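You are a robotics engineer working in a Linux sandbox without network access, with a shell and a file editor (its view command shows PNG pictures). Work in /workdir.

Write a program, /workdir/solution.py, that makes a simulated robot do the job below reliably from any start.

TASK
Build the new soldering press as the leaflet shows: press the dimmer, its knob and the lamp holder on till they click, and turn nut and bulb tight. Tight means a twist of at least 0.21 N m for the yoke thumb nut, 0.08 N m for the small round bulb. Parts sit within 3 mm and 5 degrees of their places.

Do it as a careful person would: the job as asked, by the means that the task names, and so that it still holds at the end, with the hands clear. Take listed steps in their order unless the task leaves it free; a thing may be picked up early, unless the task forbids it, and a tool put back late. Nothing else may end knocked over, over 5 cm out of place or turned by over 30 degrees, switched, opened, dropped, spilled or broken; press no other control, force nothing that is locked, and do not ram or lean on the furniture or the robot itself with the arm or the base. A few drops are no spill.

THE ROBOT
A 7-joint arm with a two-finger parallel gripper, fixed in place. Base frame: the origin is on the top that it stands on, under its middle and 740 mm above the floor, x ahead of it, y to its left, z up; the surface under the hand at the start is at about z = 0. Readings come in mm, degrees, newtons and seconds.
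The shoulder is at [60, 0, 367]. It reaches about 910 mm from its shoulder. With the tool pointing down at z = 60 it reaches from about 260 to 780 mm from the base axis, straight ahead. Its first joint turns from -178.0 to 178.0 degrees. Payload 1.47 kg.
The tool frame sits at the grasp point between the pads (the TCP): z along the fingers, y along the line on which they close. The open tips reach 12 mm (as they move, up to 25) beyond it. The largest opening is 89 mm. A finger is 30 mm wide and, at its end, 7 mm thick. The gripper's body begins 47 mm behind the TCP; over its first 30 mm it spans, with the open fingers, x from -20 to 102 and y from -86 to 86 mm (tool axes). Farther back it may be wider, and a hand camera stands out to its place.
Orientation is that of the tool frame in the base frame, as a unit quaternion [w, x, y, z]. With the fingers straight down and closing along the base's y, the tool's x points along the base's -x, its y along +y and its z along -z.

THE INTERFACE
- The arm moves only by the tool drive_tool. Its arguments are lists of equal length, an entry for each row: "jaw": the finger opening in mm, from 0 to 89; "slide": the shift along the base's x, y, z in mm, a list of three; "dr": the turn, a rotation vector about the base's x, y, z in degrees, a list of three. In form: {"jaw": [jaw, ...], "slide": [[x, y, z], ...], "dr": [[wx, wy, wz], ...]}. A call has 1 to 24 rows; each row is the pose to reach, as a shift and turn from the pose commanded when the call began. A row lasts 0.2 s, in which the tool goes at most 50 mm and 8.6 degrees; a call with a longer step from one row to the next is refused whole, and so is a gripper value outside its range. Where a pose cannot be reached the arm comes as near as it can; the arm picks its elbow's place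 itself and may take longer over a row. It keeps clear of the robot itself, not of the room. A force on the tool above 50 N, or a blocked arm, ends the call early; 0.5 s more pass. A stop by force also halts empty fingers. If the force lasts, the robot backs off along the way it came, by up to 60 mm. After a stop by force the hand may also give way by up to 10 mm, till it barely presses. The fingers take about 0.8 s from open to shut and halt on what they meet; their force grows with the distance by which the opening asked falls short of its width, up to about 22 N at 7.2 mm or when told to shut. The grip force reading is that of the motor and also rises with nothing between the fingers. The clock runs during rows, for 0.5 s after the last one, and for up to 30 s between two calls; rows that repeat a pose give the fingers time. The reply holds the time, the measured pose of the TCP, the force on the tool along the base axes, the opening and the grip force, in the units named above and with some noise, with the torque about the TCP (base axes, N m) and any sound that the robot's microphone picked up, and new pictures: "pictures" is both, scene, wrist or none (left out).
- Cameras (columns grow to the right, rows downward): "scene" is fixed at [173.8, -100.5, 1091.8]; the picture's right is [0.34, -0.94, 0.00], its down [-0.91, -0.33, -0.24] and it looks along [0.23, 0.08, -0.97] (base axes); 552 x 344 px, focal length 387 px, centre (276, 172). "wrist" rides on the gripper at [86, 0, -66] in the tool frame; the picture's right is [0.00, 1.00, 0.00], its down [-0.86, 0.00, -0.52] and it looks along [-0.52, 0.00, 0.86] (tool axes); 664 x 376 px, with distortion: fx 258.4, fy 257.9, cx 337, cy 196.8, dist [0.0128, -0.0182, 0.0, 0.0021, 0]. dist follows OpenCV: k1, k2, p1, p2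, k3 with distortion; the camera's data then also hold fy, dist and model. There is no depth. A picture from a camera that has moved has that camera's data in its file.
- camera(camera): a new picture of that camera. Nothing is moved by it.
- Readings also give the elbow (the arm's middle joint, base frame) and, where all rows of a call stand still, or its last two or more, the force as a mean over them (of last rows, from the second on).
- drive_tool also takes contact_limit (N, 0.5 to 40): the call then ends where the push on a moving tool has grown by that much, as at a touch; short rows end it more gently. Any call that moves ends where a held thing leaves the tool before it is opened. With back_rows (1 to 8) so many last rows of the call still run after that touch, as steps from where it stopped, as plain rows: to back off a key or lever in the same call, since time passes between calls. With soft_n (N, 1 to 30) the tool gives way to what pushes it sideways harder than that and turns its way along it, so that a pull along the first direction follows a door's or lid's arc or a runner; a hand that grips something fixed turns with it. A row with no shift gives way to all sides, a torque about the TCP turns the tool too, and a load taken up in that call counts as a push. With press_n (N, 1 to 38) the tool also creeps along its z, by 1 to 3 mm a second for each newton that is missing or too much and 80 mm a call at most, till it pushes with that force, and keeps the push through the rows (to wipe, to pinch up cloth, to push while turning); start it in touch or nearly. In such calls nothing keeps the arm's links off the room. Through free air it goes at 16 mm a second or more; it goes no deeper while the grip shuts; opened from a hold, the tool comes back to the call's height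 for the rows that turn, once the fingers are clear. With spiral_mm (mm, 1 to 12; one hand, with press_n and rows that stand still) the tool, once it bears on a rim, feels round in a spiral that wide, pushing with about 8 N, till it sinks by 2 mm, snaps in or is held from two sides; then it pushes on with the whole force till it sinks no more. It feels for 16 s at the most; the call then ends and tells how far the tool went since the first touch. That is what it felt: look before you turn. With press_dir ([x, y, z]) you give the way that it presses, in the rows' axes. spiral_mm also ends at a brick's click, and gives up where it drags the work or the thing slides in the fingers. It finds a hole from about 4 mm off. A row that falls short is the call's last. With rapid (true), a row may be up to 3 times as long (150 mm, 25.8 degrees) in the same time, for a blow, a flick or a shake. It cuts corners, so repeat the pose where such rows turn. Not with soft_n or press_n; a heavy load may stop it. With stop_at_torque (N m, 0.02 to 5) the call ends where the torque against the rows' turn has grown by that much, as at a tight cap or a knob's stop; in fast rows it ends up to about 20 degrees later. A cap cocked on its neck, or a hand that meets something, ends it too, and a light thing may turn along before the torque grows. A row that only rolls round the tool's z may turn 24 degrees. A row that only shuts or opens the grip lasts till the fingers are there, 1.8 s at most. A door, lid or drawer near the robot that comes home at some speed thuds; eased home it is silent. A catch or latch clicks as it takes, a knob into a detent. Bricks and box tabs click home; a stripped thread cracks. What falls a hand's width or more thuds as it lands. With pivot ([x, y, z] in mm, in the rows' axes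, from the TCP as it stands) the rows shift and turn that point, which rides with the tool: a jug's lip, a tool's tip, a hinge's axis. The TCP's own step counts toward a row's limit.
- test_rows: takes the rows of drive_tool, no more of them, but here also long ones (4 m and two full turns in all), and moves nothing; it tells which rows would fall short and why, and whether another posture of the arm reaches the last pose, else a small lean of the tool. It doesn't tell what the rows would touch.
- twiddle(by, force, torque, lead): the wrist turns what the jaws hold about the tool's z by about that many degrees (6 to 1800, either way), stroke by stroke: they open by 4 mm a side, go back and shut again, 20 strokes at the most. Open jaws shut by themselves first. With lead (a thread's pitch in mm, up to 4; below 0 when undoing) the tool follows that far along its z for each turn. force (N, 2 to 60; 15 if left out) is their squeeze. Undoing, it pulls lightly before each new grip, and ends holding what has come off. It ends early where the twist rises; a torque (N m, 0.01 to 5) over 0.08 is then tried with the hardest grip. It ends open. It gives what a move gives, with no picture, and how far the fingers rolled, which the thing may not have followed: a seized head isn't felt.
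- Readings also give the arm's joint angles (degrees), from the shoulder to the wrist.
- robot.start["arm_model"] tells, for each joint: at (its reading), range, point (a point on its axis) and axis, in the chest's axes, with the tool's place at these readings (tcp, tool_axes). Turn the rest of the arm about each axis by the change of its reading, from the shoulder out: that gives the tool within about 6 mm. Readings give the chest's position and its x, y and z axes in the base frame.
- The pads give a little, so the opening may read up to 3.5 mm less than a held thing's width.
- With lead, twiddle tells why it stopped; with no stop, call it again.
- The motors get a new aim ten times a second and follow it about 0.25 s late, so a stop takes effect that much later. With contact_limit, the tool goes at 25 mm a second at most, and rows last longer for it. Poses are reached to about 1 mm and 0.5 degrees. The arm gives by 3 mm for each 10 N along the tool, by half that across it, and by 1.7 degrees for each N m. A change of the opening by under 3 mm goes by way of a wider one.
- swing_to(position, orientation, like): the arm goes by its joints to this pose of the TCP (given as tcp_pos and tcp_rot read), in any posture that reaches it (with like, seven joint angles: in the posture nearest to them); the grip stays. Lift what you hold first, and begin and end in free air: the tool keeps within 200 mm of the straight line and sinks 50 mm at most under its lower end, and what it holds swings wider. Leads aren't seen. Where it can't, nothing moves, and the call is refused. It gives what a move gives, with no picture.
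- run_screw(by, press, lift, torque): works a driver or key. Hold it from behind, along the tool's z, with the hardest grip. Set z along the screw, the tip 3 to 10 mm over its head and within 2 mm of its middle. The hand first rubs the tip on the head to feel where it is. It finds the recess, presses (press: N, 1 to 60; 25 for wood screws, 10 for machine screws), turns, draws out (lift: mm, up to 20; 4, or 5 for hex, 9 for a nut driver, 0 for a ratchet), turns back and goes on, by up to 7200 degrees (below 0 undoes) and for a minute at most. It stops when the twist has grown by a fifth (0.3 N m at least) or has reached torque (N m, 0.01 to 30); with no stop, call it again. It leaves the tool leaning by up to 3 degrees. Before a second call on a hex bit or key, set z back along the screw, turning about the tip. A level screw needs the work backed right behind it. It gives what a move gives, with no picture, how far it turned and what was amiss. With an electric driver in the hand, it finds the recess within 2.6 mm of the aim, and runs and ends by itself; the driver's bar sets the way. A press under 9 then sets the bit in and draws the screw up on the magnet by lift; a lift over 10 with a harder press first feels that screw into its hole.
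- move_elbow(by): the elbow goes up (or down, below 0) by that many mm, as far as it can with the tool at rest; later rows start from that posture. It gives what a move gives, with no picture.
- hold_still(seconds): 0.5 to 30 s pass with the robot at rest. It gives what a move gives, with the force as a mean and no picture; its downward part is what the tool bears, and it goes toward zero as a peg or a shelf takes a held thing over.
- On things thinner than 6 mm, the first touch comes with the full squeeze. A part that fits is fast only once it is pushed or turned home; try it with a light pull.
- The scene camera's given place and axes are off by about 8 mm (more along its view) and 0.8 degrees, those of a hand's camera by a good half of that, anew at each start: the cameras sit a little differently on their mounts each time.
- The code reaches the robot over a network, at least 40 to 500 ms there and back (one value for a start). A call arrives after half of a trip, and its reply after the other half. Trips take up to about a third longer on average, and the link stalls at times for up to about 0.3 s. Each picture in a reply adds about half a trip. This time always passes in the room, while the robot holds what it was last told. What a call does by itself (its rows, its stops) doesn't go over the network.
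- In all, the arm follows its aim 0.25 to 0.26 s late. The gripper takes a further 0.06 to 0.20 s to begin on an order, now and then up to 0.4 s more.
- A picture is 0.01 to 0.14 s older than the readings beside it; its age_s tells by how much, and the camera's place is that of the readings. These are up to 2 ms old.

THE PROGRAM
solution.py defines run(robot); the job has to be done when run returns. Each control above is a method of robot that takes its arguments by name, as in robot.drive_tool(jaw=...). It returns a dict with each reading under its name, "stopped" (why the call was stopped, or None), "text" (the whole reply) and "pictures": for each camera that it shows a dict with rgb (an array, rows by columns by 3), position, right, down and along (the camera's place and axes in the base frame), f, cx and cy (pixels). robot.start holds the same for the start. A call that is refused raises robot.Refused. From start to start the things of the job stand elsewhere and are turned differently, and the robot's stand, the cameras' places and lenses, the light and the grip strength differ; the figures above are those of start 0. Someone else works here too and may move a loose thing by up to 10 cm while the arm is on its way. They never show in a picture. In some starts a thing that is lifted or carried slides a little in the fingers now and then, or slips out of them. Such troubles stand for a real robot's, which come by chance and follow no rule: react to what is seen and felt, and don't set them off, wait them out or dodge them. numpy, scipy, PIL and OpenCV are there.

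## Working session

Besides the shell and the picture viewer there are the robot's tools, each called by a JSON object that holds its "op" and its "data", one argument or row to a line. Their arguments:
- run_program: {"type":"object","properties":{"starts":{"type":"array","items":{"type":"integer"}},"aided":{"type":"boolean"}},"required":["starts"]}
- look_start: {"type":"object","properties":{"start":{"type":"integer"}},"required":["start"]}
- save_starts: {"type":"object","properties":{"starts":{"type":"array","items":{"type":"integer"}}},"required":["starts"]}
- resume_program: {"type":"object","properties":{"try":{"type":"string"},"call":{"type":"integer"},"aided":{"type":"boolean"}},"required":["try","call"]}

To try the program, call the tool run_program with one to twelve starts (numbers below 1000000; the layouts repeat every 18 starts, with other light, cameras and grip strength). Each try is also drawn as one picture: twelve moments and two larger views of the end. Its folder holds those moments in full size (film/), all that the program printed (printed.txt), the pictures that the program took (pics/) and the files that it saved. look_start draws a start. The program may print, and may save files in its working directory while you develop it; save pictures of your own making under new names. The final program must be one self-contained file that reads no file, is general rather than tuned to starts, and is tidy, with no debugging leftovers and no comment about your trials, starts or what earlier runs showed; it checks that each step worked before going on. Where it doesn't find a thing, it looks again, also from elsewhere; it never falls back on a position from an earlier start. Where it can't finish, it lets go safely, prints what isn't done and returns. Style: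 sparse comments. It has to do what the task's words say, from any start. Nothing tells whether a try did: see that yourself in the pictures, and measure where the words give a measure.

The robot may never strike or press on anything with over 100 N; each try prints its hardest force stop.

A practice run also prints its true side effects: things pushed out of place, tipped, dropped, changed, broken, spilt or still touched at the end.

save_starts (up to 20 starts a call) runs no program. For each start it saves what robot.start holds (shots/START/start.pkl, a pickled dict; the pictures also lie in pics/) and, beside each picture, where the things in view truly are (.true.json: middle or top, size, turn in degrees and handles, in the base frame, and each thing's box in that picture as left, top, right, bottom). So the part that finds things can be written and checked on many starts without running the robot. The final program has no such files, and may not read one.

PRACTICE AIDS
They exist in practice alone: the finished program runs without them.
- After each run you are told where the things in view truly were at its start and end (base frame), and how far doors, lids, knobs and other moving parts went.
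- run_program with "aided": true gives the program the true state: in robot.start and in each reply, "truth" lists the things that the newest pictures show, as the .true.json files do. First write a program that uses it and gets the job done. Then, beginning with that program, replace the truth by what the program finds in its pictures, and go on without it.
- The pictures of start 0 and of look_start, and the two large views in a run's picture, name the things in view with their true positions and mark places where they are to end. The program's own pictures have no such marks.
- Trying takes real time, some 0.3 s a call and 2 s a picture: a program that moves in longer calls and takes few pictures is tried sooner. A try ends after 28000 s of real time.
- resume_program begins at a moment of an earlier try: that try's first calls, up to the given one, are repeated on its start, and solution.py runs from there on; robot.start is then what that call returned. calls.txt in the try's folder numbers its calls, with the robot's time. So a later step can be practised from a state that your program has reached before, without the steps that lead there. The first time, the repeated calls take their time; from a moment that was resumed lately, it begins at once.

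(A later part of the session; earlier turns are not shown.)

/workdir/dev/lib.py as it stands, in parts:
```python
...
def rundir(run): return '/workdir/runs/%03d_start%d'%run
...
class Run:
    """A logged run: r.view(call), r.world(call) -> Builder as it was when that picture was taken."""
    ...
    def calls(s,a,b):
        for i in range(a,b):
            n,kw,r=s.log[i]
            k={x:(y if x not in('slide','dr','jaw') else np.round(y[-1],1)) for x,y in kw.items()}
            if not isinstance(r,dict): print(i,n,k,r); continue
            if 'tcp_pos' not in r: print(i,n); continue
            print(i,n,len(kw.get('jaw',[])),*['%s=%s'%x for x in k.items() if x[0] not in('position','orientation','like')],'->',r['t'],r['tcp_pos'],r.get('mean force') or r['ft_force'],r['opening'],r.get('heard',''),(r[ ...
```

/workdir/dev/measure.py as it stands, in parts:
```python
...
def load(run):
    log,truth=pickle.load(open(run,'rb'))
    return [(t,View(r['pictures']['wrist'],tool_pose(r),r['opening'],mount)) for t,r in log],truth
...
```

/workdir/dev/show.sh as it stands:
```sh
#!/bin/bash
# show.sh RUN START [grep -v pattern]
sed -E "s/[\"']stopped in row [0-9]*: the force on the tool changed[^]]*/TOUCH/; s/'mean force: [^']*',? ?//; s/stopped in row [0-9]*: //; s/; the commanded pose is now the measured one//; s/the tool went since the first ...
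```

```bash
cd /workdir && ls v | head -80; ls runs/011_start7 runs/011_start7/film; dev/show.sh 11 7 'XXXX' 220 | tail -75
```

```text
a.png
b.png
b0.png
b7.png
c.png
leaf0.png
leaf1.png
leaf2.png
sc0.png
sc1.png
sc2.png
world0.pkl
world1.pkl
world10.pkl
world12.pkl
world14.pkl
world17.pkl
world2.pkl
world3.pkl
world4.pkl
world5.pkl
world6.pkl
world7.pkl
world8.pkl
world9.pkl
runs/011_start7:
calls.txt
film
film.png
log.pkl
marks.pkl
notes.txt
pics
printed.txt
solution.py

runs/011_start7/film:
00_0s.png
01_38s.png
02_63s.png
03_87s.png
04_111s.png
05_139s.png
06_168s.png
07_212s.png
08_263s.png
09_326s.png
10_411s.png
11_495s.png
145/236s    at [0.5 -0.6 1.1] F [0.6 -2.4 4.4] M [-3.0 11.0 7.0] 35.9 ['heard: snap']
150/242s    at [0.5 -0.6 1.1] F [0.4 -0.3 0.3] M [2.0 6.0 5.0] 35.9 []
164/262s pull [1.0 0.0 0.0] 13 [-14.5 -1.2 8.1]
164/262s    at [0.6 -0.8 1.0] F [-14.6 -1.3 7.7] M [2.0 13.0 12.0] 35.9 []
165/263s    at [0.3 -0.7 1.0] F [0.1 -0.1 -0.4] M [1.0 21.0 25.0] 35.9 []
166/265s    at [0.3 -0.8 0.9] F [-0.7 -1.2 3.0] M [8.0 18.0 16.0] 35.9 []
167/268s    at [0.3 -0.8 0.9] F [-1.2 -1.5 4.6] M [4.0 19.0 14.0] 35.9 []
168/270s    at [0.4 -0.8 0.9] F [-1.8 -1.8 6.4] M [4.0 20.0 13.0] 35.9 []
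169/272s    at [0.4 -0.7 0.9] F [-2.9 -2.1 8.7] M [4.0 21.0 13.0] 35.9 []
170/275s    at [0.3 -0.8 0.9] F [-3.9 -2.9 11.6] M [0.0 17.0 7.0] 35.9 []
171/277s    at [0.3 -0.7 0.9] F [-5.2 -2.9 14.5] M [0.0 18.0 8.0] 35.9 []
172/280s    at [-0.2 -0.7 -1.1] F [-6.5 -3.2 17.4] M [-9.0 19.0 11.0] 35.9 []
173/282s    at [-0.3 -0.9 -1.6] F [-8.8 -2.9 23.1] M [-3.0 26.0 9.0] 35.9 []
179/289s    at [-0.3 -0.9 -1.6] F [3.2 1.6 0.3] M [14.0 13.0 11.0] 35.9 []
186/297s seated holder score 0.83 support 0.70 n 302 [0.1 0.3 1.2] tilt 0.7 -59.9
186/297s ===== bulb
195/310s close bulb 2 score 0.92 support 0.64 n 169 (3.1 3.4) [1.0 0.2]
195/310s plan bulb slant 0 hold 4.0 take 0.0 ahead 0.1  [0.0 0.0 61.8]
201/325s before bulb score 0.56 support 0.49 n 94 (0.9 0.9) (0.9 0.8)
204/331s closed 44.3 44.6 [-0.0 -0.1 0.3] (1.1 0.1)
205/331s in hand bulb support 0.23 n 94 [-0.1 -0.3 -0.3] [0.0 -0.1 -0.0] [0.2 0.1 0.2 0.1 0.2 0.3]
210/342s in hand bulb support 0.37 n 94 [-0.4 -0.1 0.1] [-0.0 -0.1 -0.0] [0.2 0.1 0.2 0.1 0.2 0.3]
210/342s refit holder support 0.60 n 115 [0.3 -0.1 0.1] [-0.0 -0.2 -0.0]
212/348s    at [-0.0 -0.3 8.4] F [-0.8 -0.2 2.9] M [-3.0 2.0 -4.0] 44.3 ['heard: pop', TOUCH]
213/351s    at [0.7 -0.4 7.1] F [-2.8 -0.6 4.4] M [4.0 11.0 0.0] 44.3 []
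214/354s    at [0.7 -1.4 6.7] F [-0.3 1.7 3.3] M [4.0 -1.0 0.0] 44.3 []
215/354s truth [(' nut', 8.0, -148.0, 0), ('lder', 43.0, 40.0, 1), ('bulb', 86.0, 97.0, 1)]
218/359s    at [-0.1 -0.5 5.1] F [0.1 -0.2 0.4] M [-1.0 2.0 4.0] 45.0 []
219/362s    at [0.3 -0.8 4.6] F [-1.2 -0.5 2.6] M [3.0 2.0 3.0] 45.0 []
220/365s    at [0.3 -1.3 4.2] F [-0.3 -0.6 3.9] M [-2.0 -5.0 1.0] 45.0 []
221/365s truth [(' nut', 8.0, -148.0, 0), ('lder', 43.0, 35.0, 1), ('bulb', 85.0, -23.0, 1)]
224/370s    at [0.2 -0.6 2.9] F [0.2 -0.2 0.2] M [-1.0 2.0 0.0] 44.5 []
225/373s    at [0.8 -0.9 2.3] F [-0.6 -0.6 2.6] M [-5.0 1.0 -2.0] 44.5 []
226/376s    at [0.6 -1.4 1.9] F [-2.5 0.0 5.5] M [6.0 2.0 2.0] 44.5 []
227/376s truth [(' nut', 8.0, -148.0, 0), ('lder', 43.0, 34.0, 1), ('bulb', 84.0, -143.0, 1)]
230/382s    at [0.1 -0.7 -0.4] F [0.1 -0.1 0.2] M [0.0 -1.0 -2.0] 44.3 []
231/385s    at [0.4 -1.6 -0.7] F [-1.7 -0.6 3.3] M [0.0 6.0 1.0] 44.3 []
232/388s    at [0.2 -1.9 -1.2] F [-1.1 -1.3 4.0] M [5.0 -2.0 3.0] 44.3 []
233/388s truth [(' nut', 8.0, -148.0, 0), ('lder', 43.0, 31.0, 1), ('bulb', 83.0, 97.0, 1)]
236/394s    at [0.2 -0.9 -2.4] F [-0.1 -0.1 0.2] M [3.0 -1.0 -3.0] 44.6 []
237/396s    at [0.4 -1.1 -2.9] F [-1.6 -1.4 3.4] M [0.0 3.0 0.0] 44.6 []
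238/399s    at [-0.2 -2.0 -3.5] F [-0.6 -0.6 4.6] M [2.0 2.0 2.0] 44.6 []
239/399s truth [(' nut', 8.0, -148.0, 0), ('lder', 43.0, 29.0, 1), ('bulb', 82.0, -24.0, 1)]
242/405s    at [-1.2 -0.7 -5.3] F [-0.1 -0.1 0.3] M [0.0 -2.0 -3.0] 44.3 []
243/408s    at [-0.3 0.1 -5.8] F [-0.1 -0.2 3.2] M [2.0 1.0 4.0] 44.3 []
244/411s    at [-0.1 -0.8 -6.3] F [-0.9 -0.2 3.5] M [0.0 1.0 -2.0] 44.3 []
245/411s truth [(' nut', 8.0, -148.0, 0), ('lder', 43.0, 25.0, 1), ('bulb', 81.0, -143.0, 1)]
248/416s    at [-1.6 0.0 -8.0] F [0.0 0.1 0.1] M [-2.0 1.0 -4.0] 44.3 []
249/420s    at [-0.7 -0.2 -8.2] F [-2.2 0.2 4.0] M [-3.0 8.0 4.0] 44.3 []
250/423s    at [-1.2 -1.0 -7.9] F [-1.2 0.0 4.7] M [4.0 -2.0 0.0] 44.3 []
251/423s truth [(' nut', 8.0, -148.0, 0), ('lder', 44.0, -72.0, 3), ('bulb', 81.0, 97.0, 3)]
254/428s    at [-1.8 0.2 -9.6] F [-0.2 -0.2 -0.1] M [1.0 2.0 -1.0] 44.2 []
255/432s    at [-0.7 0.4 -10.9] F [-2.1 -1.0 6.5] M [-1.0 9.0 4.0] 44.2 []
256/435s    at [-1.7 -1.1 -10.5] F [-1.8 0.3 4.6] M [6.0 1.0 5.0] 44.2 []
257/435s truth [(' nut', 8.0, -148.0, 0), ('lder', 44.0, 164.0, 4), ('bulb', 81.0, -27.0, 4)]
260/441s    at [-2.9 0.5 -12.0] F [-0.1 -0.1 0.1] M [-1.0 0.0 1.0] 44.6 []
261/445s    at [-1.5 0.6 -13.1] F [-1.2 -0.5 3.0] M [1.0 1.0 2.0] 44.6 []
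262/448s    at [-2.1 -0.8 -12.9] F [-1.4 -1.2 5.3] M [5.0 2.0 4.0] 44.6 []
263/448s truth [(' nut', 8.0, -148.0, 0), ('lder', 44.0, 41.0, 4), ('bulb', 81.0, -150.0, 4)]
266/454s    at [-3.0 1.1 -14.9] F [0.5 -0.0 0.4] M [1.0 -6.0 2.0] 43.9 []
267/458s    at [-2.8 1.1 -16.9] F [-2.2 0.4 6.5] M [2.0 12.0 2.0] 43.9 []
268/461s    at [-2.1 0.5 -16.9] F [0.1 -0.1 3.5] M [0.0 -2.0 1.0] 43.9 []
269/461s truth [(' nut', 8.0, -148.0, 0), ('lder', 44.0, -78.0, 4), ('bulb', 81.0, 90.0, 4)]
272/466s    at [-2.4 1.4 -18.7] F [0.2 -0.1 0.1] M [2.0 3.0 5.0] 44.0 []
273/469s    at [-0.6 1.6 -20.7] F [-2.6 -1.6 4.2] M [1.0 5.0 2.0] 44.0 []
274/472s    at [-2.1 0.7 -20.7] F [-0.5 1.6 5.2] M [3.0 3.0 1.0] 44.5 []
275/472s truth [(' nut', 8.0, -148.0, 0), ('lder', 44.0, 161.0, 2), ('bulb', 81.0, -31.0, 3)]
278/478s    at [-2.9 1.8 -22.3] F [0.2 -0.1 0.0] M [-1.0 0.0 1.0] 44.1 []
279/481s    at [-1.1 1.9 -24.5] F [-2.9 -0.4 3.4] M [-1.0 13.0 4.0] 45.2 []
280/484s    at [-1.5 0.0 -24.4] F [-0.6 0.6 5.8] M [2.0 -2.0 1.0] 44.7 []
281/484s truth [(' nut', 8.0, -148.0, 0), ('lder', 44.0, 44.0, 3), ('bulb', 81.0, -154.0, 3)]
284/490s    at [-2.4 2.9 -26.2] F [0.2 0.1 0.3] M [0.0 -1.0 2.0] 44.1 []
285/492s    at [-2.0 2.3 -30.9] F [-1.5 0.9 3.7] M [2.0 1.0 1.0] 43.2 []
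286/495s    at [-1.6 2.1 -34.7] F [0.3 -0.5 0.0] M [1.0 0.0 0.0] 46.7 ['the held thing left the tool']
287/495s truth [(' nut', 8.0, -148.0, 0), ('lder', 44.0, -57.0, 1), ('bulb', 81.0, 105.0, 1)]
```

View /workdir/start0/pics/000_scene.png

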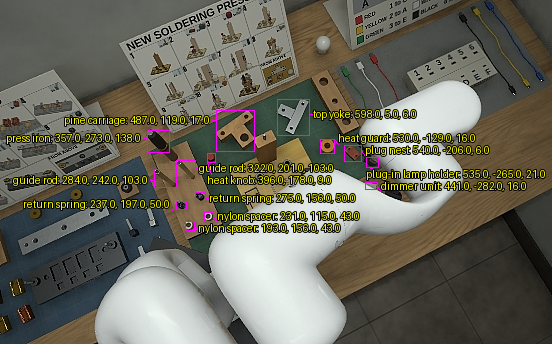

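```bash
cd /workdir && for r in "10 12" "11 6" "11 14" "11 17" "11 7" "10 7"; do set -- $r; echo "== $r"; dev/show.sh $1 $2 'XXXX' 170 | grep -E "=====|heard" | grep -B1 heard | grep -v '^--'; done; dev/show.sh 11 6 XXXX 170 | sed -n '/===== nut/,$p' | head -30
```

```text
== 10 12
97/140s ===== dimmer
122/178s    at [-1.8 -0.8 -2.9] F [-1.9 -1.1 8.3] M [1.0 2.0 -1.0] 54.1 ['went: [-2.8, 1.2, -7.2]', 'heard: snap', 'it sank and bears again, or is held from two sides']
135/196s ===== knob
159/234s    at [0.5 0.1 0.4] F [-0.8 0.1 2.8] M [-1.0 -1.0 0.0] 21.6 ['heard: snap', TOUCH]
160/238s    at [0.6 1.0 -5.8] F [-7.7 3.3 27.1] M [12.0 40.0 -2.0] 21.6 ['heard: snap']
172/252s ===== holder
196/284s    at [-0.4 -0.8 0.7] F [1.1 -0.6 -1.7] M [-4.0 -2.0 -3.0] 36.2 ['heard: snap', TOUCH]
430/772s ===== right spring
456/826s    at [-3.3 1.5 143.5] F [-0.2 -0.6 0.2] M [0.0 0.0 2.0] 18.0 ['heard: thud', TOUCH]
== 11 6
== 11 14
33/50s ===== dimmer
56/84s    at [-1.4 -0.2 -0.6] F [-1.5 1.2 5.5] M [-2.0 -3.0 2.0] 53.9 ['went: [-1.1, 0.5, -6.2]', 'heard: snap', 'it sank and bears again, or is held from two sides']
60/90s    at [-1.6 -0.2 1.4] F [0.8 -0.9 -0.1] M [-5.0 -3.0 2.0] 53.9 ['heard: pop']
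62/93s    at [-1.5 -0.4 -0.6] F [1.2 -2.7 2.3] M [-4.0 -1.0 1.0] 53.9 ['heard: snap']
== 11 17
34/54s ===== dimmer
63/101s    at [-0.5 -0.6 -0.7] F [-1.9 -0.7 4.8] M [5.0 -9.0 0.0] 30.1 ['heard: snap']
75/115s ===== knob
101/157s    at [-1.1 2.1 -0.8] F [-0.3 0.4 5.7] M [-1.0 3.0 0.0] 22.1 ['went: [0.7, 1.8, -11.7]', 'heard: snap', 'it sank and bears again, or is held from two sides']
105/162s    at [-1.0 2.3 1.1] F [-0.4 -0.1 -0.0] M [-2.0 -1.0 2.0] 22.1 ['heard: pop, pop']
106/163s    at [-1.3 2.1 -0.6] F [-0.9 1.1 -0.8] M [1.0 1.0 2.0] 22.1 ['heard: snap']
113/171s ===== holder
138/210s    at [-1.5 0.2 0.0] F [-0.7 -0.1 6.4] M [1.0 -1.0 -2.0] 35.6 ['went: [-1.5, 1.9, -9.9]', 'heard: snap', 'it sank and bears again, or is held from two sides']
147/226s ===== bulb
170/265s    at [-0.0 0.3 7.7] F [0.1 0.3 0.4] M [3.0 -3.0 1.0] 44.3 ['heard: pop', TOUCH]
== 11 7
33/53s ===== dimmer
57/95s    at [1.4 -0.4 -0.4] F [-4.8 -1.0 4.1] M [-1.0 1.0 -6.0] 54.1 ['heard: snap']
70/112s ===== knob
94/154s    at [-0.0 -1.1 1.1] F [-0.7 -0.2 0.8] M [2.0 -2.0 2.0] 21.4 ['heard: snap', TOUCH]
101/162s ===== holder
128/212s    at [1.0 -0.5 1.1] F [-3.5 -2.3 4.4] M [-3.0 17.0 3.0] 35.9 ['heard: snap']
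142/230s    at [-0.1 -0.4 6.7] F [0.8 -0.4 -3.9] M [0.0 1.0 3.0] 35.9 ['heard: pop']
145/236s    at [0.5 -0.6 1.1] F [0.6 -2.4 4.4] M [-3.0 11.0 7.0] 35.9 ['heard: snap']
186/297s ===== bulb
212/348s    at [-0.0 -0.3 8.4] F [-0.8 -0.2 2.9] M [-3.0 2.0 -4.0] 44.3 ['heard: pop', TOUCH]
== 10 7
99/159s ===== dimmer
122/201s    at [1.3 0.2 -2.1] F [-1.6 0.8 7.9] M [-4.0 -1.0 1.0] 53.8 ['went: [-2.9, -1.4, -7.7]', 'heard: snap', 'it sank and bears again, or is held from two sides']
137/224s ===== knob
161/263s    at [0.1 -0.7 -1.2] F [-0.4 0.4 2.1] M [0.0 7.0 -1.0] 21.4 ['heard: snap']
162/267s    at [-1.2 0.4 -5.8] F [-11.2 -6.0 26.5] M [-21.0 36.0 5.0] 21.4 ['heard: snap']
174/282s ===== holder
200/330s    at [0.5 -1.1 2.0] F [-2.4 -0.9 6.2] M [5.0 -4.0 4.0] 35.7 ['went: [-0.3, -0.4, -0.9]', 'heard: snap', 'it sank and bears again, or is held from two sides']
214/349s ===== bulb
241/396s    at [-1.5 0.2 6.6] F [0.5 -0.2 -0.4] M [-2.0 -1.0 -3.0] 44.6 ['heard: pop', 'fingers rolled: 11.0', 'strokes: 1', 'stopped: it has come off its thread and is s
307/409s ===== nut
314/417s close nut 2 score 1.00 support 0.71 n 155 (1.0 5.6) [1.0 -0.3]
314/417s plan nut slant 0 hold 2.5 take 0.6 ahead 0.5  [0.0 0.0 31.4]
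320/425s before nut score 1.00 support 0.70 n 88 (1.0 0.6) (0.6 0.8)
323/429s closed 29.7 29.8 [0.1 -0.2 0.3] (0.8 0.3)
324/429s in hand nut support 0.28 n 71 [-0.5 -0.0 -0.5] [0.0 -0.1 0.0] [0.2 0.1 0.2 0.1 0.3 0.3]
329/435s in hand nut support 0.66 n 77 [-0.8 -0.5 -0.2] [-0.0 0.3 0.0] [0.2 0.1 0.2 0.1 0.3 0.3]
329/435s refit base support 0.59 n 576 [0.3 0.2 0.1] [-0.0 -0.0 0.1]
331/437s    at [0.4 -0.1 16.7] F [-0.8 0.6 0.2] M [2.0 -1.0 1.0] 29.7 [TOUCH]
332/440s    at [0.3 0.1 7.1] F [-4.7 -0.2 5.2] M [8.0 8.0 4.0] 29.7 []
333/443s    at [0.7 0.3 7.0] F [-6.4 2.5 6.2] M [1.0 2.0 3.0] 29.7 []
334/443s truth [(' nut', 227.0, -147.0, 0), ('lder', 18.0, -7.0, 90)]
337/448s    at [-0.1 -0.7 4.9] F [0.0 1.4 0.3] M [10.0 1.0 1.0] 30.2 []
338/450s    at [0.2 0.2 4.5] F [-1.4 1.0 3.4] M [12.0 2.0 2.0] 30.2 []
339/453s    at [0.7 -0.1 4.1] F [-6.8 2.4 4.4] M [5.0 8.0 3.0] 30.2 []
340/453s truth [(' nut', 227.0, 94.0, 0), ('lder', 18.0, -7.0, 90)]
343/457s    at [-0.2 -0.4 1.9] F [-0.3 1.9 0.8] M [3.0 1.0 0.0] 29.8 []
344/460s    at [0.4 0.1 1.3] F [-2.8 -0.2 4.4] M [5.0 8.0 2.0] 29.8 []
345/463s    at [1.1 0.0 0.9] F [-6.8 2.8 5.9] M [-4.0 6.0 1.0] 29.8 []
346/463s truth [(' nut', 226.0, -25.0, 0), ('lder', 18.0, -7.0, 90)]
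349/467s    at [-0.3 -0.3 -1.3] F [0.1 1.7 0.8] M [1.0 2.0 -2.0] 29.9 []
350/470s    at [0.4 0.2 -1.6] F [-4.2 0.5 4.2] M [7.0 2.0 3.0] 29.9 []
351/472s    at [0.8 0.4 -1.9] F [-1.6 0.8 0.7] M [-2.0 -8.0 17.0] 29.9 ['the torque grew by the amount asked']
352/472s truth [(' nut', 226.0, -121.0, 0), ('lder', 18.0, -7.0, 90)]
```

```bash
cd /workdir && dev/show.sh 10 12 XXXX 330 | sed -n '/===== holder/,/===== left rod/p'; dev/show.sh 10 12 XXXX 330 | sed -n '/===== nut/,/===== guard/p'; cat runs/011_start7/printed.txt | tail -20 | cut -c1-600
```

```text
172/252s ===== holder
180/263s close holder 2 score 0.85 support 0.66 n 272 (0.1 0.5) [1.0 -0.5]
180/263s plan holder slant 0 hold 1.0 take 0.0 ahead 0.1  [0.0 0.0 47.2]
185/269s before holder score 0.61 support 0.60 n 150 (0.8 0.2) (0.2 0.4)
188/275s closed 36.2 35 [-0.0 0.3 0.4] (0.6 0.2)
189/275s in hand holder support 0.44 n 134 [-0.3 -0.6 -0.2] [0.0 -0.5 0.0] [0.3 0.1 0.2 0.3 0.3 0.7]
194/281s in hand holder support 0.48 n 135 [0.7 0.9 -0.2] [0.2 1.4 -0.0] [0.2 0.1 0.2 0.3 0.3 0.7]
194/281s refit base support 0.66 n 494 [-0.0 -0.3 0.2] [-0.0 0.0 -0.1]
195/283s hover [0.2 0.5 0.1] [0.1 -0.3 -0.2]
196/284s    at [-0.4 -0.8 0.7] F [1.1 -0.6 -1.7] M [-4.0 -2.0 -3.0] 36.2 ['heard: snap', TOUCH]
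197/288s    at [-0.4 0.1 -4.2] F [-13.0 4.6 26.5] M [10.0 29.0 -3.0] 36.2 []
209/302s seated holder score 0.68 support 0.60 n 302 [0.4 0.5 0.4] tilt 0.6 179.6
209/302s ===== bulb
217/311s close bulb 2 score 1.00 support 0.75 n 181 (1.3 2.2) [0.2 11.7]
217/311s plan bulb slant 60 hold 4.0 take 0.8 ahead 4.4  [0.0 9.1 56.6]
223/320s before bulb score 0.98 support 0.71 n 90 (0.2 0.1) (0.1 0.1)
226/326s closed 44.0 44.6 [-0.4 0.3 0.0] (0.8 0.3)
227/326s in hand bulb support 0.57 n 87 [-0.1 -0.5 0.7] [0.0 2.2 -0.3] [0.2 0.1 0.1 0.6 1.0 0.4]
233/335s in hand bulb support 0.34 n 86 [-1.2 0.2 0.9] [-0.1 0.2 0.2] [0.2 0.1 0.2 0.6 1.1 0.4]
233/335s refit holder support 0.50 n 135 [-0.0 0.2 0.4] [0.1 0.2 0.0]
234/337s hover [0.0 0.0 -0.2] [0.5 -0.2 -0.8]
235/338s    at [-0.1 0.8 9.1] F [0.6 2.2 0.2] M [5.0 -5.0 -1.0] 44.0 [TOUCH]
251/359s close bulb 2 score 1.03 support 0.64 n 156 (2.7 1.7) [1.0 50.9]
259/424s    at [1.6 0.0 9.1] F [-0.0 0.1 0.0] M [1.0 -1.0 -1.0] 64.7 ['fingers rolled: 720.0', 'strokes: 6']
259/424s [4.8 0.3 -4.9 0.2 4.9 0.3 -3.7] 423.6
260/474s    at [0.4 1.0 8.7] F [0.1 -0.0 0.1] M [4.0 1.0 2.0] 64.7 ['fingers rolled: 720.0', 'strokes: 6']
260/474s [1.9 0.6 -2.2 -0.7 2.1 0.8 -0.7] 474.4
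266/480s seated bulb score 0.83 support 0.57 n 158 [-1.0 0.7 5.1] tilt 1.3 74.5
266/480s ===== left rod
524/928s ===== nut
530/936s close nut 2 score 0.87 support 0.65 n 173 (0.9 2.7) [1.0 -0.0]
530/936s plan nut slant 0 hold 2.3 take 0.8 ahead 0.6  [0.0 0.0 30.9]
535/946s before nut score 0.46 support 0.39 n 94 (1.4 0.5) (0.1 1.5)
538/950s closed 29.8 29.6 [-0.1 0.1 0.3] (0.7 0.3)
539/950s in hand nut support 0.37 n 81 [-1.2 0.5 0.6] [0.1 1.8 -0.0] [0.5 0.1 0.5 0.5 0.6 0.7]
544/959s in hand nut support 0.54 n 82 [0.1 -1.1 0.3] [0.0 -0.7 0.1] [0.4 0.1 0.4 0.5 0.6 0.7]
544/959s refit base support 0.67 n 440 [0.3 -0.0 -0.0] [0.0 0.0 -0.0]
545/961s hover [0.9 -0.0 -0.6] [-0.7 0.4 -0.6]
546/962s    at [1.6 0.5 16.6] F [0.2 -0.1 0.5] M [-2.0 0.0 5.0] 29.8 [TOUCH]
553/1019s    at [-2.0 -1.8 11.1] F [-0.2 0.0 -0.0] M [2.0 1.0 0.0] 44.8 ['fingers rolled: 720.0', 'strokes: 6']
553/1019s [9.9 -0.8 -9.9 1.4 0.4 -1.3 0.2] 1019.2
554/1070s    at [-1.5 -1.9 8.1] F [-0.0 -0.1 -0.2] M [1.0 5.0 0.0] 44.8 ['fingers rolled: 720.0', 'strokes: 6']
554/1070s [3.5 0.2 -3.1 0.3 -0.9 -0.7 1.1] 1069.9
560/1077s seated nut score 0.88 support 0.54 n 189 [-0.5 -0.7 2.6] tilt 1.4 -45.6
560/1077s ===== guard
wall 516 cpu 24 calls 288
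 0.0] 46.7 ['stopped in row 9: the held thing left the tool; the commanded pose is now the measured one']
287/495s truth [(' nut', 8.0, -148.0, 0), ('lder', 44.0, -57.0, 1), ('bulb', 81.0, 105.0, 1)]
```

```bash
cd /workdir && cat > dev/t14.py <<'E'
exec(open('dev/lib.py').read())
r=Run(10,7); r.calls(236,246)
for i in range(238,246):
    x=r.log[i][2]
    if 'twiddle' in r.log[i][0]: print(x['text'][-400:])
r=Run(11,14); n=len(r.log); r.calls(n-9,n); print(r.log[n-1][2]['text'][-600:])
r=Run(11,0); n=len(r.log); r.calls(n-8,n)
E
python dev/t14.py | cut -c1-260; dev/show.sh 11 17 XXXX 170 | sed -n '/===== bulb/,$p' | head -24
```

```text
236 drive_tool 2 jaw=0.0 slide=[  0.7  -0.2 -64.1] dr=[ 0.1 -0.1 -0.1] -> 387.0 [432.8, 170.4, 138.0] [-0.5, -0.1, -0.2] 44.6  
237 camera
238 drive_tool 3 jaw=0.0 slide=[-1.5 -0.6 -6. ] dr=[0.2 0.6 0.1] -> 388.9 [430.7, 167.7, 131.6] [-0.1, 0.3, -0.1] 44.6  
239 drive_tool 6 jaw=0.0 slide=[ -0.3   0.4 -27.8] dr=[-0.1  0.2  0. ] contact_limit=5 -> 390.9 [429.6, 168.3, 113.1] [0.6, 0.3, 1.2] 44.6  stopped in row 6: the force on the tool 
240 drive_tool 3 jaw=0.0 slide=[0. 0. 0.] dr=[0. 0. 0.] -> 392.2 [429.6, 168.3, 113.1] [0.2, -0.16, 0.54] 44.6  
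241 twiddle 0 by=720 force=22 torque=0.12 lead=3.6 -> 395.6 [429.5, 167.9, 112.9] [0.5, -0.2, -0.4] 44.6 pop it has come off its thread and is still 
242 twiddle 0 by=720 force=22 torque=0.12 lead=3.6 -> 461.1 [437.8, 170.3, 116.0] [0.26, 0.29, 0.39] 64.6  
243 drive_tool 1 jaw=55.6 slide=[0. 0. 0.] dr=[0. 0. 0.] -> 462.4 [437.8, 170.3, 116.0] [0.22, 0.11, -0.16] 55.9  
244 drive_tool 5 jaw=55.6 slide=[ 0.5 -0.3 45. ] dr=[0. 0. 0.] -> 464.2 [438.2, 169.6, 160.3] [-0.2, -0.3, -0.3] 55.9  
245 camera
9, 0.467, 0.884, -0.005]
ft_force: [0.5, -0.2, -0.4]
ft_torque: [-0.02, -0.01, -0.03]
opening: 44.6
grasp_force: 24.8
joint angles: [12.5, 14.0, 11.1, 141.4, -5.2, 26.1, -96.3]
elbow: [175.4, 36.1, 642.6]
chest position: [0.1, -0.0, 367.0]
chest axes: [[1.0, 0.0, 0.0], [0.0, 1.0, 0.0], [0.0, 0.0, 1.0]]
heard: pop
fingers rolled: 11.0
strokes: 1
stopped: it has come off its thread and is still held
pos: [437.8, 170.3, 116.0]
tcp_rot: [-0.003, 1.0, 0.03, -0.006]
ft_force: [-0.4, 0.3, 0.0]
mean force: [0.26, 0.29, 0.39]
ft_torque: [0.01, -0.04, -0.02]
opening: 64.6
grasp_force: 0.0
joint angles: [23.0, 14.0, 1.1, 140.3, 0.9, 26.2, 19.7]
elbow: [170.8, 49.3, 638.9]
chest position: [0.1, -0.0, 367.0]
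chest axes: [[1.0, 0.0, 0.0], [0.0, 1.0, 0.0], [0.0, 0.0, 1.0]]
fingers rolled: 584.0
strokes: 9
88 camera
89 drive_tool 1 jaw=33.0 slide=[-0.  -0.4 -4.9] dr=[-0.1 -0.   0.1] -> 127.1 [684.1, -172.5, 70.6] [0.0, 0.3, 0.1] 32.8  
90 drive_tool 9 jaw=33.0 slide=[ -0.2   0.1 -40.2] dr=[ 0.1  0.1 -0.1] contact_limit=6 -> 129.6 [682.9, -171.5, 30.9] [0.4, -0.2, 0.3] 32.8  
91 drive_tool 1 jaw=0.0 slide=[0. 0. 0.] dr=[0. 0. 0.] -> 131.1 [682.9, -171.5, 30.7] [-0.1, 0.02, 0.01] 22.0  
92 camera
93 drive_tool 4 jaw=0.0 slide=[ 0.  0. 20.] dr=[0. 0. 0.] contact_limit=12 -> 133.0 [684.2, -172.4, 50.3] [-0.4, 0.7, 0.1] 22.0  
94 drive_tool 9 jaw=0.0 slide=[  0.   0. 200.] dr=[0. 0. 0.] -> 136.1 [683.4, -171.7, 249.9] [0.6, 0.0, 0.0] 22.0  
95 swing_to 0 -> 138.4 [380.3, -135.1, 250.5] [1.4, -0.1, 0.0] 0.0 thud 
96 drive_tool 5 jaw=0.0 slide=[   0.7   -0.1 -156.5] dr=[0.1 0.  0. ] -> 139.3 [379.4, -134.3, 248.5] [-0.2, 0.1, -2.0] 0.0  stopped in row 1: the held thing left th
t: 139.3
tcp_pos: [379.4, -134.3, 248.5]
tcp_rot: [-0.001, 0.966, 0.258, -0.003]
ft_force: [-0.2, 0.1, -2.0]
ft_torque: [0.0, -0.06, 0.01]
opening: 0.0
grasp_force: 22.4
joint angles: [-21.4, -17.4, -1.4, 148.5, -0.7, 49.2, -52.2]
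elbow: [29.7, 13.5, 661.6]
joints allow a turn about the tool's z of: [270.0, -130.0]
chest position: [-0.2, 0.0, 367.0]
chest axes: [[1.0, 0.0, 0.0], [0.0, 1.0, 0.0], [0.0, 0.0, 1.0]]
stopped in row 1: the held thing left the tool; the commanded pose is now the measured one
282 drive_tool 2 jaw=43.0 slide=[  0.3  -0.1 -39.8] dr=[-0.2  0.  -0.3] -> 358.4 [597.9, 16.8, 74.1] [0.5, 1.1, -0.6] 42.2  
283 camera
284 drive_tool 1 jaw=43.0 slide=[ 0.5  0.2 -4.6] dr=[ 0.  -0.1  0.2] -> 359.3 [598.7, 16.9, 70.2] [0.0, 0.3, -0.7] 42.9  
285 drive_tool 9 jaw=43.0 slide=[  0.    0.1 -40.1] dr=[-0.   0.  -0.1] contact_limit=6 -> 361.6 [599.5, 17.5, 30.7] [-0.7, -0.4, 0.1] 42.9  
286 drive_tool 1 jaw=0.0 slide=[0. 0. 0.] dr=[0. 0. 0.] -> 363.0 [599.4, 17.6, 30.9] [-0.17, -0.04, 0.23] 32.1  
287 camera
288 drive_tool 4 jaw=0.0 slide=[ 0.  0. 20.] dr=[0. 0. 0.] contact_limit=12 -> 364.5 [598.2, 17.7, 49.3] [0.0, 0.0, -0.5] 32.1  
289 drive_tool 9 jaw=0.0 slide=[  0.   0. 200.] dr=[0. 0. 0.] -> 366.8 [600.1, 18.1, 190.2] [1.1, 0.1, 2.6] 0.0  stopped in row 8: the held thing left th
147/226s ===== bulb
155/238s close bulb 2 score 1.09 support 0.69 n 169 (4.3 5.3) [1.0 0.3]
155/238s plan bulb slant 40 hold 4.0 take 2.0 ahead 3.1  [0.0 6.8 59.4]
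159/245s before bulb score 0.78 support 0.53 n 99 (1.2 0.2) (0.3 0.7)
162/252s closed 44.3 44.6 [0.1 -0.1 0.3] (1.3 0.2)
163/252s in hand bulb support 0.25 n 91 [-0.1 -0.1 -0.2] [0.0 0.0 -0.1] [0.2 0.1 0.2 0.1 0.3 0.3]
168/259s in hand bulb support 0.35 n 90 [0.0 0.3 -0.0] [-0.0 -0.0 0.1] [0.2 0.1 0.2 0.1 0.3 0.3]
168/259s refit holder support 0.66 n 147 [0.3 0.4 0.1] [0.0 0.2 0.0]
170/265s    at [-0.0 0.3 7.7] F [0.1 0.3 0.4] M [3.0 -3.0 1.0] 44.3 ['heard: pop', TOUCH]
181/279s close bulb 2 score 1.04 support 0.66 n 156 (2.2 1.9) [1.0 51.1]
187/292s    at [-0.4 -0.2 7.8] F [0.2 -0.3 0.6] M [3.0 0.0 0.0] 44.8 []
188/295s    at [-0.4 -0.0 7.7] F [-0.7 0.2 1.4] M [0.0 1.0 2.0] 44.8 ['the torque grew by the amount asked']
189/295s truth [(' nut', 8.0, -133.0, 0), ('lder', 44.0, 168.0, 1)]
```

View /workdir/v/leaf0.png

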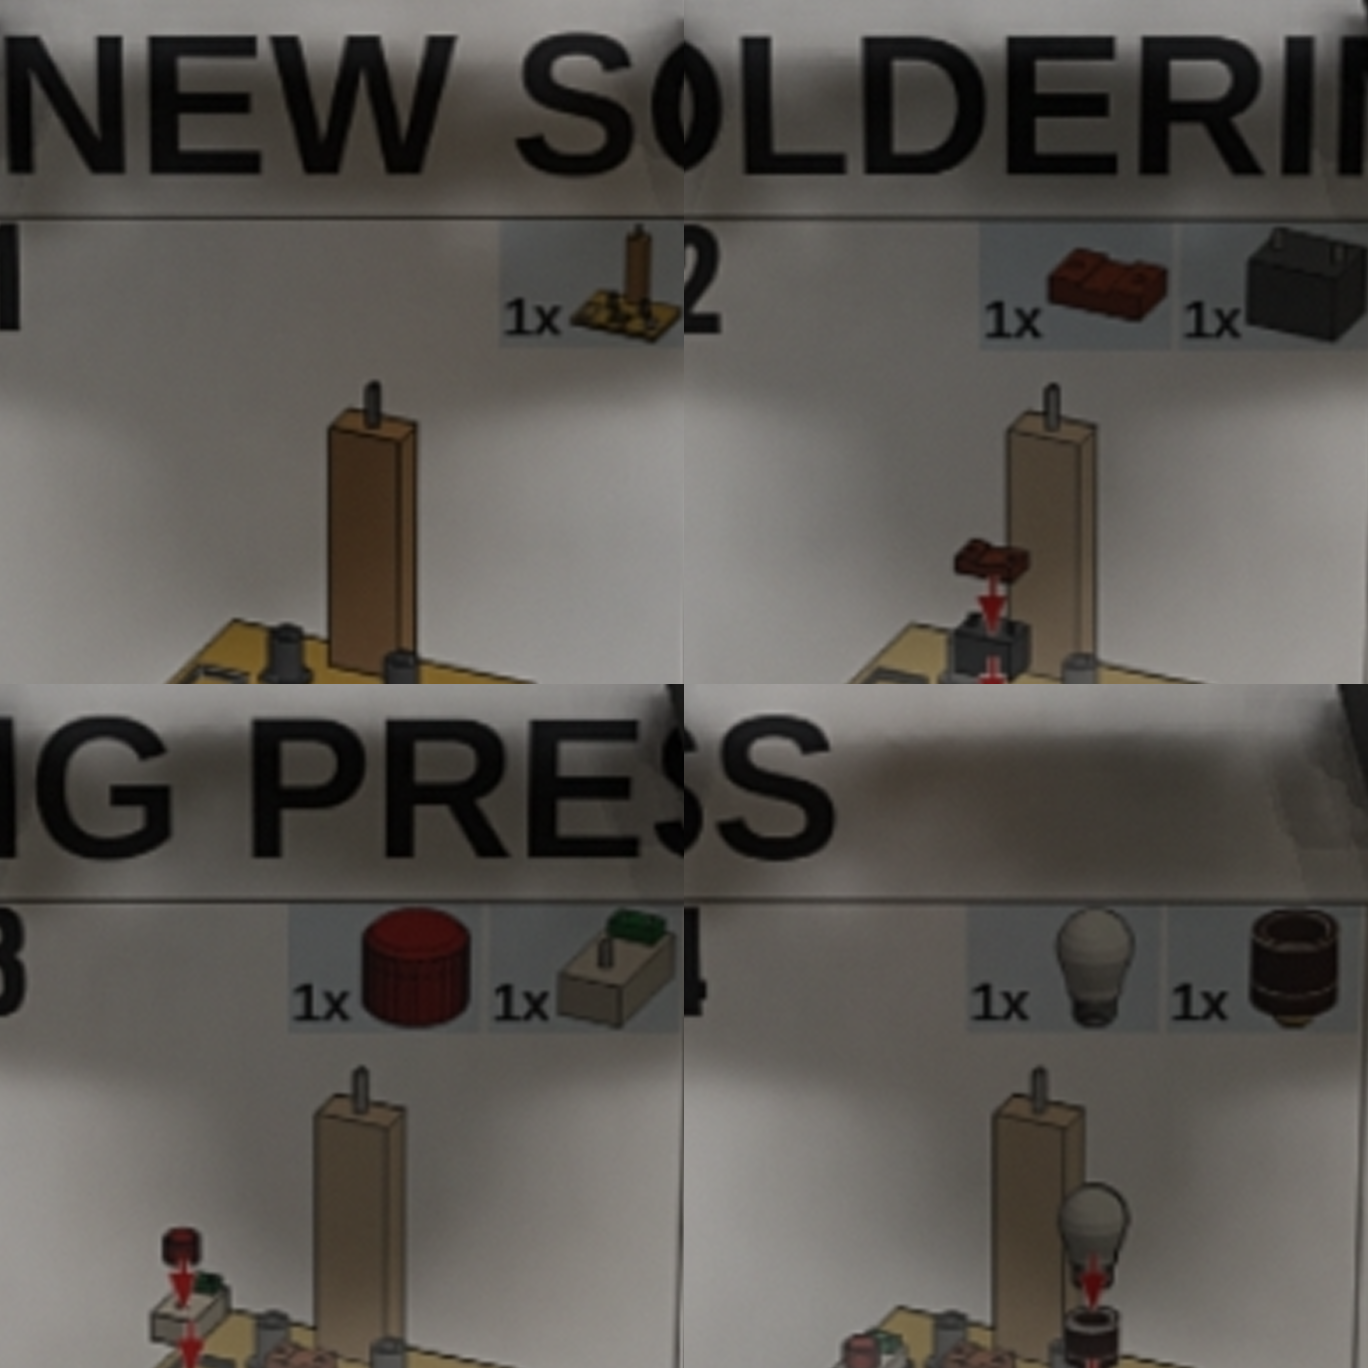

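```bash
cd /workdir && cat > dev/t14.py <<'E'
exec(open('dev/lib.py').read())
for run in ((10,7),(10,12),(11,7),(11,17)):
    log=pickle.load(open(rundir(run)+'/log.pkl','rb')); print('==',run); last=None
    for i,(n,kw,r) in enumerate(log):
        if not isinstance(r,dict): continue
        if r.get('heard'): print(i,n,r['heard'],{k:v for k,v in kw.items() if k not in('slide','dr','jaw')},np.round(kw.get('slide',[0])[-1],1),r['ft_force'])
        t=[(t['name'][-4:],t['centre'],t['yaw'],t['tilt']) for t in r.get('truth') or [] if 'holder' in t['name'] and t['centre'][2]>35]
        if t and t!=last and i<270: print('     ',i,t,[(t['centre'],t['yaw'],t['tilt']) for t in r.get('truth') or [] if 'bulb' in t['name']]); last=t
E
python dev/t14.py | cut -c1-200
```

```text
== (10, 7)
122 drive_tool snap {'press_n': 25, 'spiral_mm': 3, 'press_dir': [0, 0, -1]} [0. 0. 0.] [-0.2, -0.3, 0.5]
127 drive_tool pop {} [-0.1  0.1  2.8] [1.8, 1.2, 4.9]
161 drive_tool snap {'contact_limit': 5} [ -0.4   0.1 -18. ] [-0.4, 0.4, 2.1]
162 drive_tool snap {'press_n': 30, 'press_dir': [0, 0, -1]} [0. 0. 0.] [-13.3, -6.7, 28.0]
164 drive_tool pop {} [-1.9 -1.   8.4] [0.4, 0.3, 10.3]
168 drive_tool snap, pop {} [0.4 0.3 1.1] [2.5, 1.3, 2.8]
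169 drive_tool snap, pop {} [0. 0. 0.] [-0.3, -0.3, 0.4]
      193 [('lder', [527.0, 50.0, 41.0], 131.0, 0)] [([488.0, -226.0, 37.0], -83.0, 0)]
      194 [('lder', [528.0, 48.0, 201.0], 131.0, 0)] [([488.0, -226.0, 37.0], -83.0, 0)]
      195 [('lder', [431.0, 167.0, 200.0], -34.0, 0)] [([488.0, -226.0, 37.0], -83.0, 0)]
      196 [('lder', [430.0, 165.0, 65.0], -34.0, 0)] [([488.0, -226.0, 37.0], -83.0, 0)]
      198 [('lder', [431.0, 167.0, 57.0], -34.0, 0)] []
      199 [('lder', [430.0, 168.0, 53.0], -34.0, 1)] []
200 drive_tool snap {'press_n': 25, 'spiral_mm': 3, 'press_dir': [0, 0, -1]} [0. 0. 0.] [-0.8, -0.4, -0.5]
      200 [('lder', [429.0, 169.0, 43.0], -34.0, 0)] []
      205 [('lder', [429.0, 169.0, 43.0], -35.0, 0)] []
      208 [('lder', [429.0, 169.0, 43.0], -34.0, 0)] []
241 twiddle pop {'by': 720, 'force': 22, 'torque': 0.12, 'lead': 3.6} 0 [0.5, -0.2, -0.4]
      241 [('lder', [429.0, 169.0, 43.0], -39.0, 0)] []
      242 [('lder', [437.0, 170.0, 44.0], 131.0, 0)] []
== (10, 12)
122 drive_tool snap {'press_n': 25, 'spiral_mm': 3, 'press_dir': [0, 0, -1]} [0. 0. 0.] [0.9, -0.2, 0.2]
125 drive_tool pop {} [-1.3 -0.1  9. ] [0.1, -0.9, 5.3]
159 drive_tool snap {'contact_limit': 5} [ -0.3  -0.1 -17.7] [-0.8, 0.1, 2.8]
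160 drive_tool snap {'press_n': 30, 'press_dir': [0, 0, -1]} [0. 0. 0.] [-8.5, 3.8, 31.4]
162 drive_tool pop {} [-1.3  0.5  9.2] [1.0, 0.2, 6.1]
      190 [('lder', [636.0, -146.0, 40.0], -27.0, 0)] []
      191 [('lder', [635.0, -145.0, 80.0], -27.0, 0)] []
      192 [('lder', [502.0, -172.0, 81.0], -102.0, 1)] []
      193 [('lder', [503.0, -171.0, 65.0], -102.0, 1)] []
      194 [('lder', [503.0, -171.0, 64.0], -102.0, 1)] []
      195 [('lder', [503.0, -171.0, 58.0], -103.0, 1)] []
196 drive_tool snap {'contact_limit': 5} [  0.2  -0.1 -17.4] [1.1, -0.6, -1.7]
      196 [('lder', [503.0, -172.0, 43.0], -103.0, 0)] []
      198 [('lder', [503.0, -172.0, 43.0], -102.0, 0)] []
      204 [('lder', [503.0, -172.0, 43.0], -103.0, 0)] []
258 drive_tool pop {} [0. 0. 0.] [-0.4, 0.2, 1.7]
      258 [('lder', [503.0, -171.0, 43.0], -103.0, 0)] []
      259 [('lder', [503.0, -172.0, 43.0], 32.0, 0)] []
      260 [('lder', [502.0, -172.0, 43.0], 122.0, 0)] []
456 drive_tool thud {'contact_limit': 5} [  -2.9    2.  -119.1] [-0.2, -0.6, 0.2]
459 drive_tool thud {} [ -0.4 -24.7  37.6] [-0.1, 0.6, 0.7]
== (11, 7)
57 drive_tool snap {'press_n': 5, 'press_dir': [0, 0, -1]} [0. 0. 0.] [-4.2, -1.1, 2.4]
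63 drive_tool pop {} [0. 0. 0.] [-0.5, -0.1, 0.3]
94 drive_tool snap {'contact_limit': 3} [  0.2   0.2 -16.3] [-0.7, -0.2, 0.8]
      120 [('lder', [526.0, 50.0, 42.0], 131.0, 0)] [([488.0, -226.0, 37.0], -83.0, 0)]
      121 [('lder', [528.0, 48.0, 162.0], 131.0, 0)] [([488.0, -226.0, 37.0], -83.0, 0)]
      122 [('lder', [430.0, 168.0, 162.0], 68.0, 1)] [([488.0, -226.0, 37.0], -83.0, 0)]
      123 [('lder', [431.0, 168.0, 63.0], 68.0, 0)] [([488.0, -226.0, 37.0], -83.0, 0)]
      124 [('lder', [430.0, 167.0, 63.0], 68.0, 0)] [([488.0, -226.0, 37.0], -83.0, 0)]
      125 [('lder', [430.0, 169.0, 54.0], 68.0, 0)] [([488.0, -226.0, 37.0], -83.0, 0)]
      126 [('lder', [430.0, 169.0, 44.0], 68.0, 0)] [([488.0, -226.0, 37.0], -83.0, 0)]
128 drive_tool snap {'press_n': 5, 'press_dir': [0, 0, -1]} [0. 0. 0.] [-3.4, -3.3, 6.8]
      128 [('lder', [429.0, 169.0, 43.0], 68.0, 0)] [([488.0, -226.0, 37.0], -83.0, 0)]
142 drive_tool pop {} [0.  0.  0.6] [-0.1, 0.3, -0.5]
      142 [('lder', [430.0, 169.0, 49.0], 68.0, 0)] [([488.0, -226.0, 37.0], -83.0, 0)]
      143 [('lder', [429.0, 170.0, 44.0], 68.0, 0)] [([488.0, -226.0, 37.0], -83.0, 0)]
145 drive_tool snap {'press_n': 5, 'press_dir': [0, 0, -1]} [0. 0. 0.] [0.6, -3.4, 5.5]
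      145 [('lder', [429.0, 169.0, 43.0], 68.0, 0)] [([488.0, -226.0, 37.0], -83.0, 0)]
212 drive_tool pop {'contact_limit': 3} [ -0.1   0.1 -23.9] [-0.8, -0.2, 2.9]
      212 [('lder', [430.0, 169.0, 44.0], 68.0, 0)] []
      213 [('lder', [430.0, 169.0, 43.0], 41.0, 0)] []
      214 [('lder', [430.0, 169.0, 43.0], 40.0, 1)] []
      216 [('lder', [430.0, 169.0, 43.0], 40.0, 0)] [([430.0, 169.0, 86.0], 97.0, 0)]
      219 [('lder', [430.0, 170.0, 43.0], 36.0, 0)] [([430.0, 170.0, 86.0], 37.0, 0)]
      220 [('lder', [430.0, 170.0, 43.0], 35.0, 1)] [([431.0, 169.0, 85.0], -23.0, 1)]
      222 [('lder', [430.0, 169.0, 43.0], 35.0, 0)] [([430.0, 169.0, 85.0], -23.0, 0)]
      224 [('lder', [430.0, 170.0, 43.0], 35.0, 0)] [([430.0, 170.0, 85.0], -23.0, 0)]
      225 [('lder', [430.0, 170.0, 43.0], 34.0, 0)] [([430.0, 170.0, 84.0], -83.0, 0)]
      226 [('lder', [430.0, 170.0, 43.0], 34.0, 1)] [([430.0, 170.0, 84.0], -143.0, 1)]
      228 [('lder', [430.0, 169.0, 43.0], 34.0, 0)] [([430.0, 169.0, 84.0], -143.0, 0)]
      230 [('lder', [430.0, 170.0, 43.0], 34.0, 0)] [([430.0, 170.0, 84.0], -143.0, 0)]
      231 [('lder', [430.0, 170.0, 43.0], 33.0, 0)] [([430.0, 170.0, 83.0], 157.0, 0)]
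      232 [('lder', [430.0, 170.0, 43.0], 31.0, 1)] [([430.0, 170.0, 83.0], 97.0, 1)]
      234 [('lder', [430.0, 169.0, 43.0], 31.0, 0)] [([430.0, 169.0, 83.0], 96.0, 0)]
      236 [('lder', [430.0, 170.0, 43.0], 31.0, 0)] [([430.0, 170.0, 83.0], 96.0, 0)]
      237 [('lder', [430.0, 170.0, 43.0], 30.0, 1)] [([430.0, 170.0, 82.0], 36.0, 1)]
      238 [('lder', [430.0, 170.0, 43.0], 29.0, 1)] [([430.0, 170.0, 82.0], -24.0, 1)]
      240 [('lder', [429.0, 170.0, 43.0], 29.0, 0)] [([429.0, 170.0, 81.0], -24.0, 0)]
      242 [('lder', [430.0, 169.0, 43.0], 29.0, 0)] [([430.0, 169.0, 81.0], -24.0, 0)]
      243 [('lder', [430.0, 170.0, 43.0], 27.0, 0)] [([430.0, 170.0, 81.0], -83.0, 0)]
      244 [('lder', [430.0, 169.0, 43.0], 25.0, 1)] [([431.0, 169.0, 81.0], -143.0, 1)]
      246 [('lder', [430.0, 169.0, 43.0], 25.0, 0)] [([430.0, 169.0, 80.0], -143.0, 0)]
      249 [('lder', [430.0, 170.0, 43.0], -13.0, 1)] [([430.0, 170.0, 80.0], 156.0, 1)]
      250 [('lder', [430.0, 169.0, 44.0], -72.0, 3)] [([432.0, 169.0, 81.0], 97.0, 3)]
      252 [('lder', [430.0, 169.0, 44.0], -76.0, 0)] [([430.0, 169.0, 81.0], 93.0, 0)]
      255 [('lder', [430.0, 170.0, 43.0], -135.0, 1)] [([431.0, 170.0, 80.0], 33.0, 1)]
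      256 [('lder', [430.0, 170.0, 44.0], 164.0, 4)] [([433.0, 170.0, 81.0], -27.0, 4)]
      258 [('lder', [429.0, 169.0, 44.0], 161.0, 0)] [([429.0, 169.0, 81.0], -31.0, 0)]
      260 [('lder', [429.0, 169.0, 44.0], 161.0, 1)] [([430.0, 170.0, 81.0], -31.0, 1)]
      261 [('lder', [430.0, 170.0, 44.0], 101.0, 2)] [([431.0, 171.0, 81.0], -90.0, 2)]
      262 [('lder', [431.0, 170.0, 44.0], 41.0, 4)] [([433.0, 170.0, 81.0], -150.0, 4)]
      264 [('lder', [429.0, 169.0, 44.0], 40.0, 0)] [([429.0, 169.0, 81.0], -152.0, 0)]
      266 [('lder', [429.0, 169.0, 44.0], 40.0, 1)] [([429.0, 169.0, 81.0], -152.0, 1)]
      267 [('lder', [430.0, 170.0, 44.0], -19.0, 2)] [([431.0, 171.0, 81.0], 149.0, 2)]
      268 [('lder', [430.0, 169.0, 44.0], -78.0, 4)] [([433.0, 170.0, 81.0], 90.0, 4)]
== (11, 17)
63 drive_tool snap {'press_n': 5, 'press_dir': [0, 0, -1]} [0. 0. 0.] [-2.1, -0.5, 5.5]
101 drive_tool snap {'press_n': 8, 'spiral_mm': 3, 'press_dir': [0, 0, -1]} [0. 0. 0.] [1.6, 0.3, -0.8]
105 drive_tool pop, pop {} [0.  0.  0.6] [0.3, 0.4, -0.4]
106 drive_tool snap {} [-0.   0.  -1.8] [-0.9, 1.1, -0.8]
      132 [('lder', [590.0, -286.0, 40.0], -99.0, 0)] []
      133 [('lder', [504.0, -174.0, 65.0], 171.0, 0)] []
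      134 [('lder', [504.0, -174.0, 64.0], 171.0, 0)] []
      136 [('lder', [503.0, -173.0, 56.0], 171.0, 0)] []
      137 [('lder', [504.0, -173.0, 53.0], 171.0, 0)] []
138 drive_tool snap {'press_n': 8, 'spiral_mm': 3, 'press_dir': [0, 0, -1]} [0. 0. 0.] [1.1, 0.3, 0.3]
      138 [('lder', [503.0, -172.0, 43.0], 171.0, 0)] []
170 drive_tool pop {'contact_limit': 3} [ -0.1   0.3 -23.1] [0.1, 0.3, 0.4]
      170 [('lder', [502.0, -172.0, 43.0], 171.0, 0)] []
      172 [('lder', [502.0, -172.0, 43.0], 170.0, 0)] []
      187 [('lder', [502.0, -173.0, 43.0], 170.0, 1)] []
      188 [('lder', [503.0, -172.0, 44.0], 168.0, 1)] []
```

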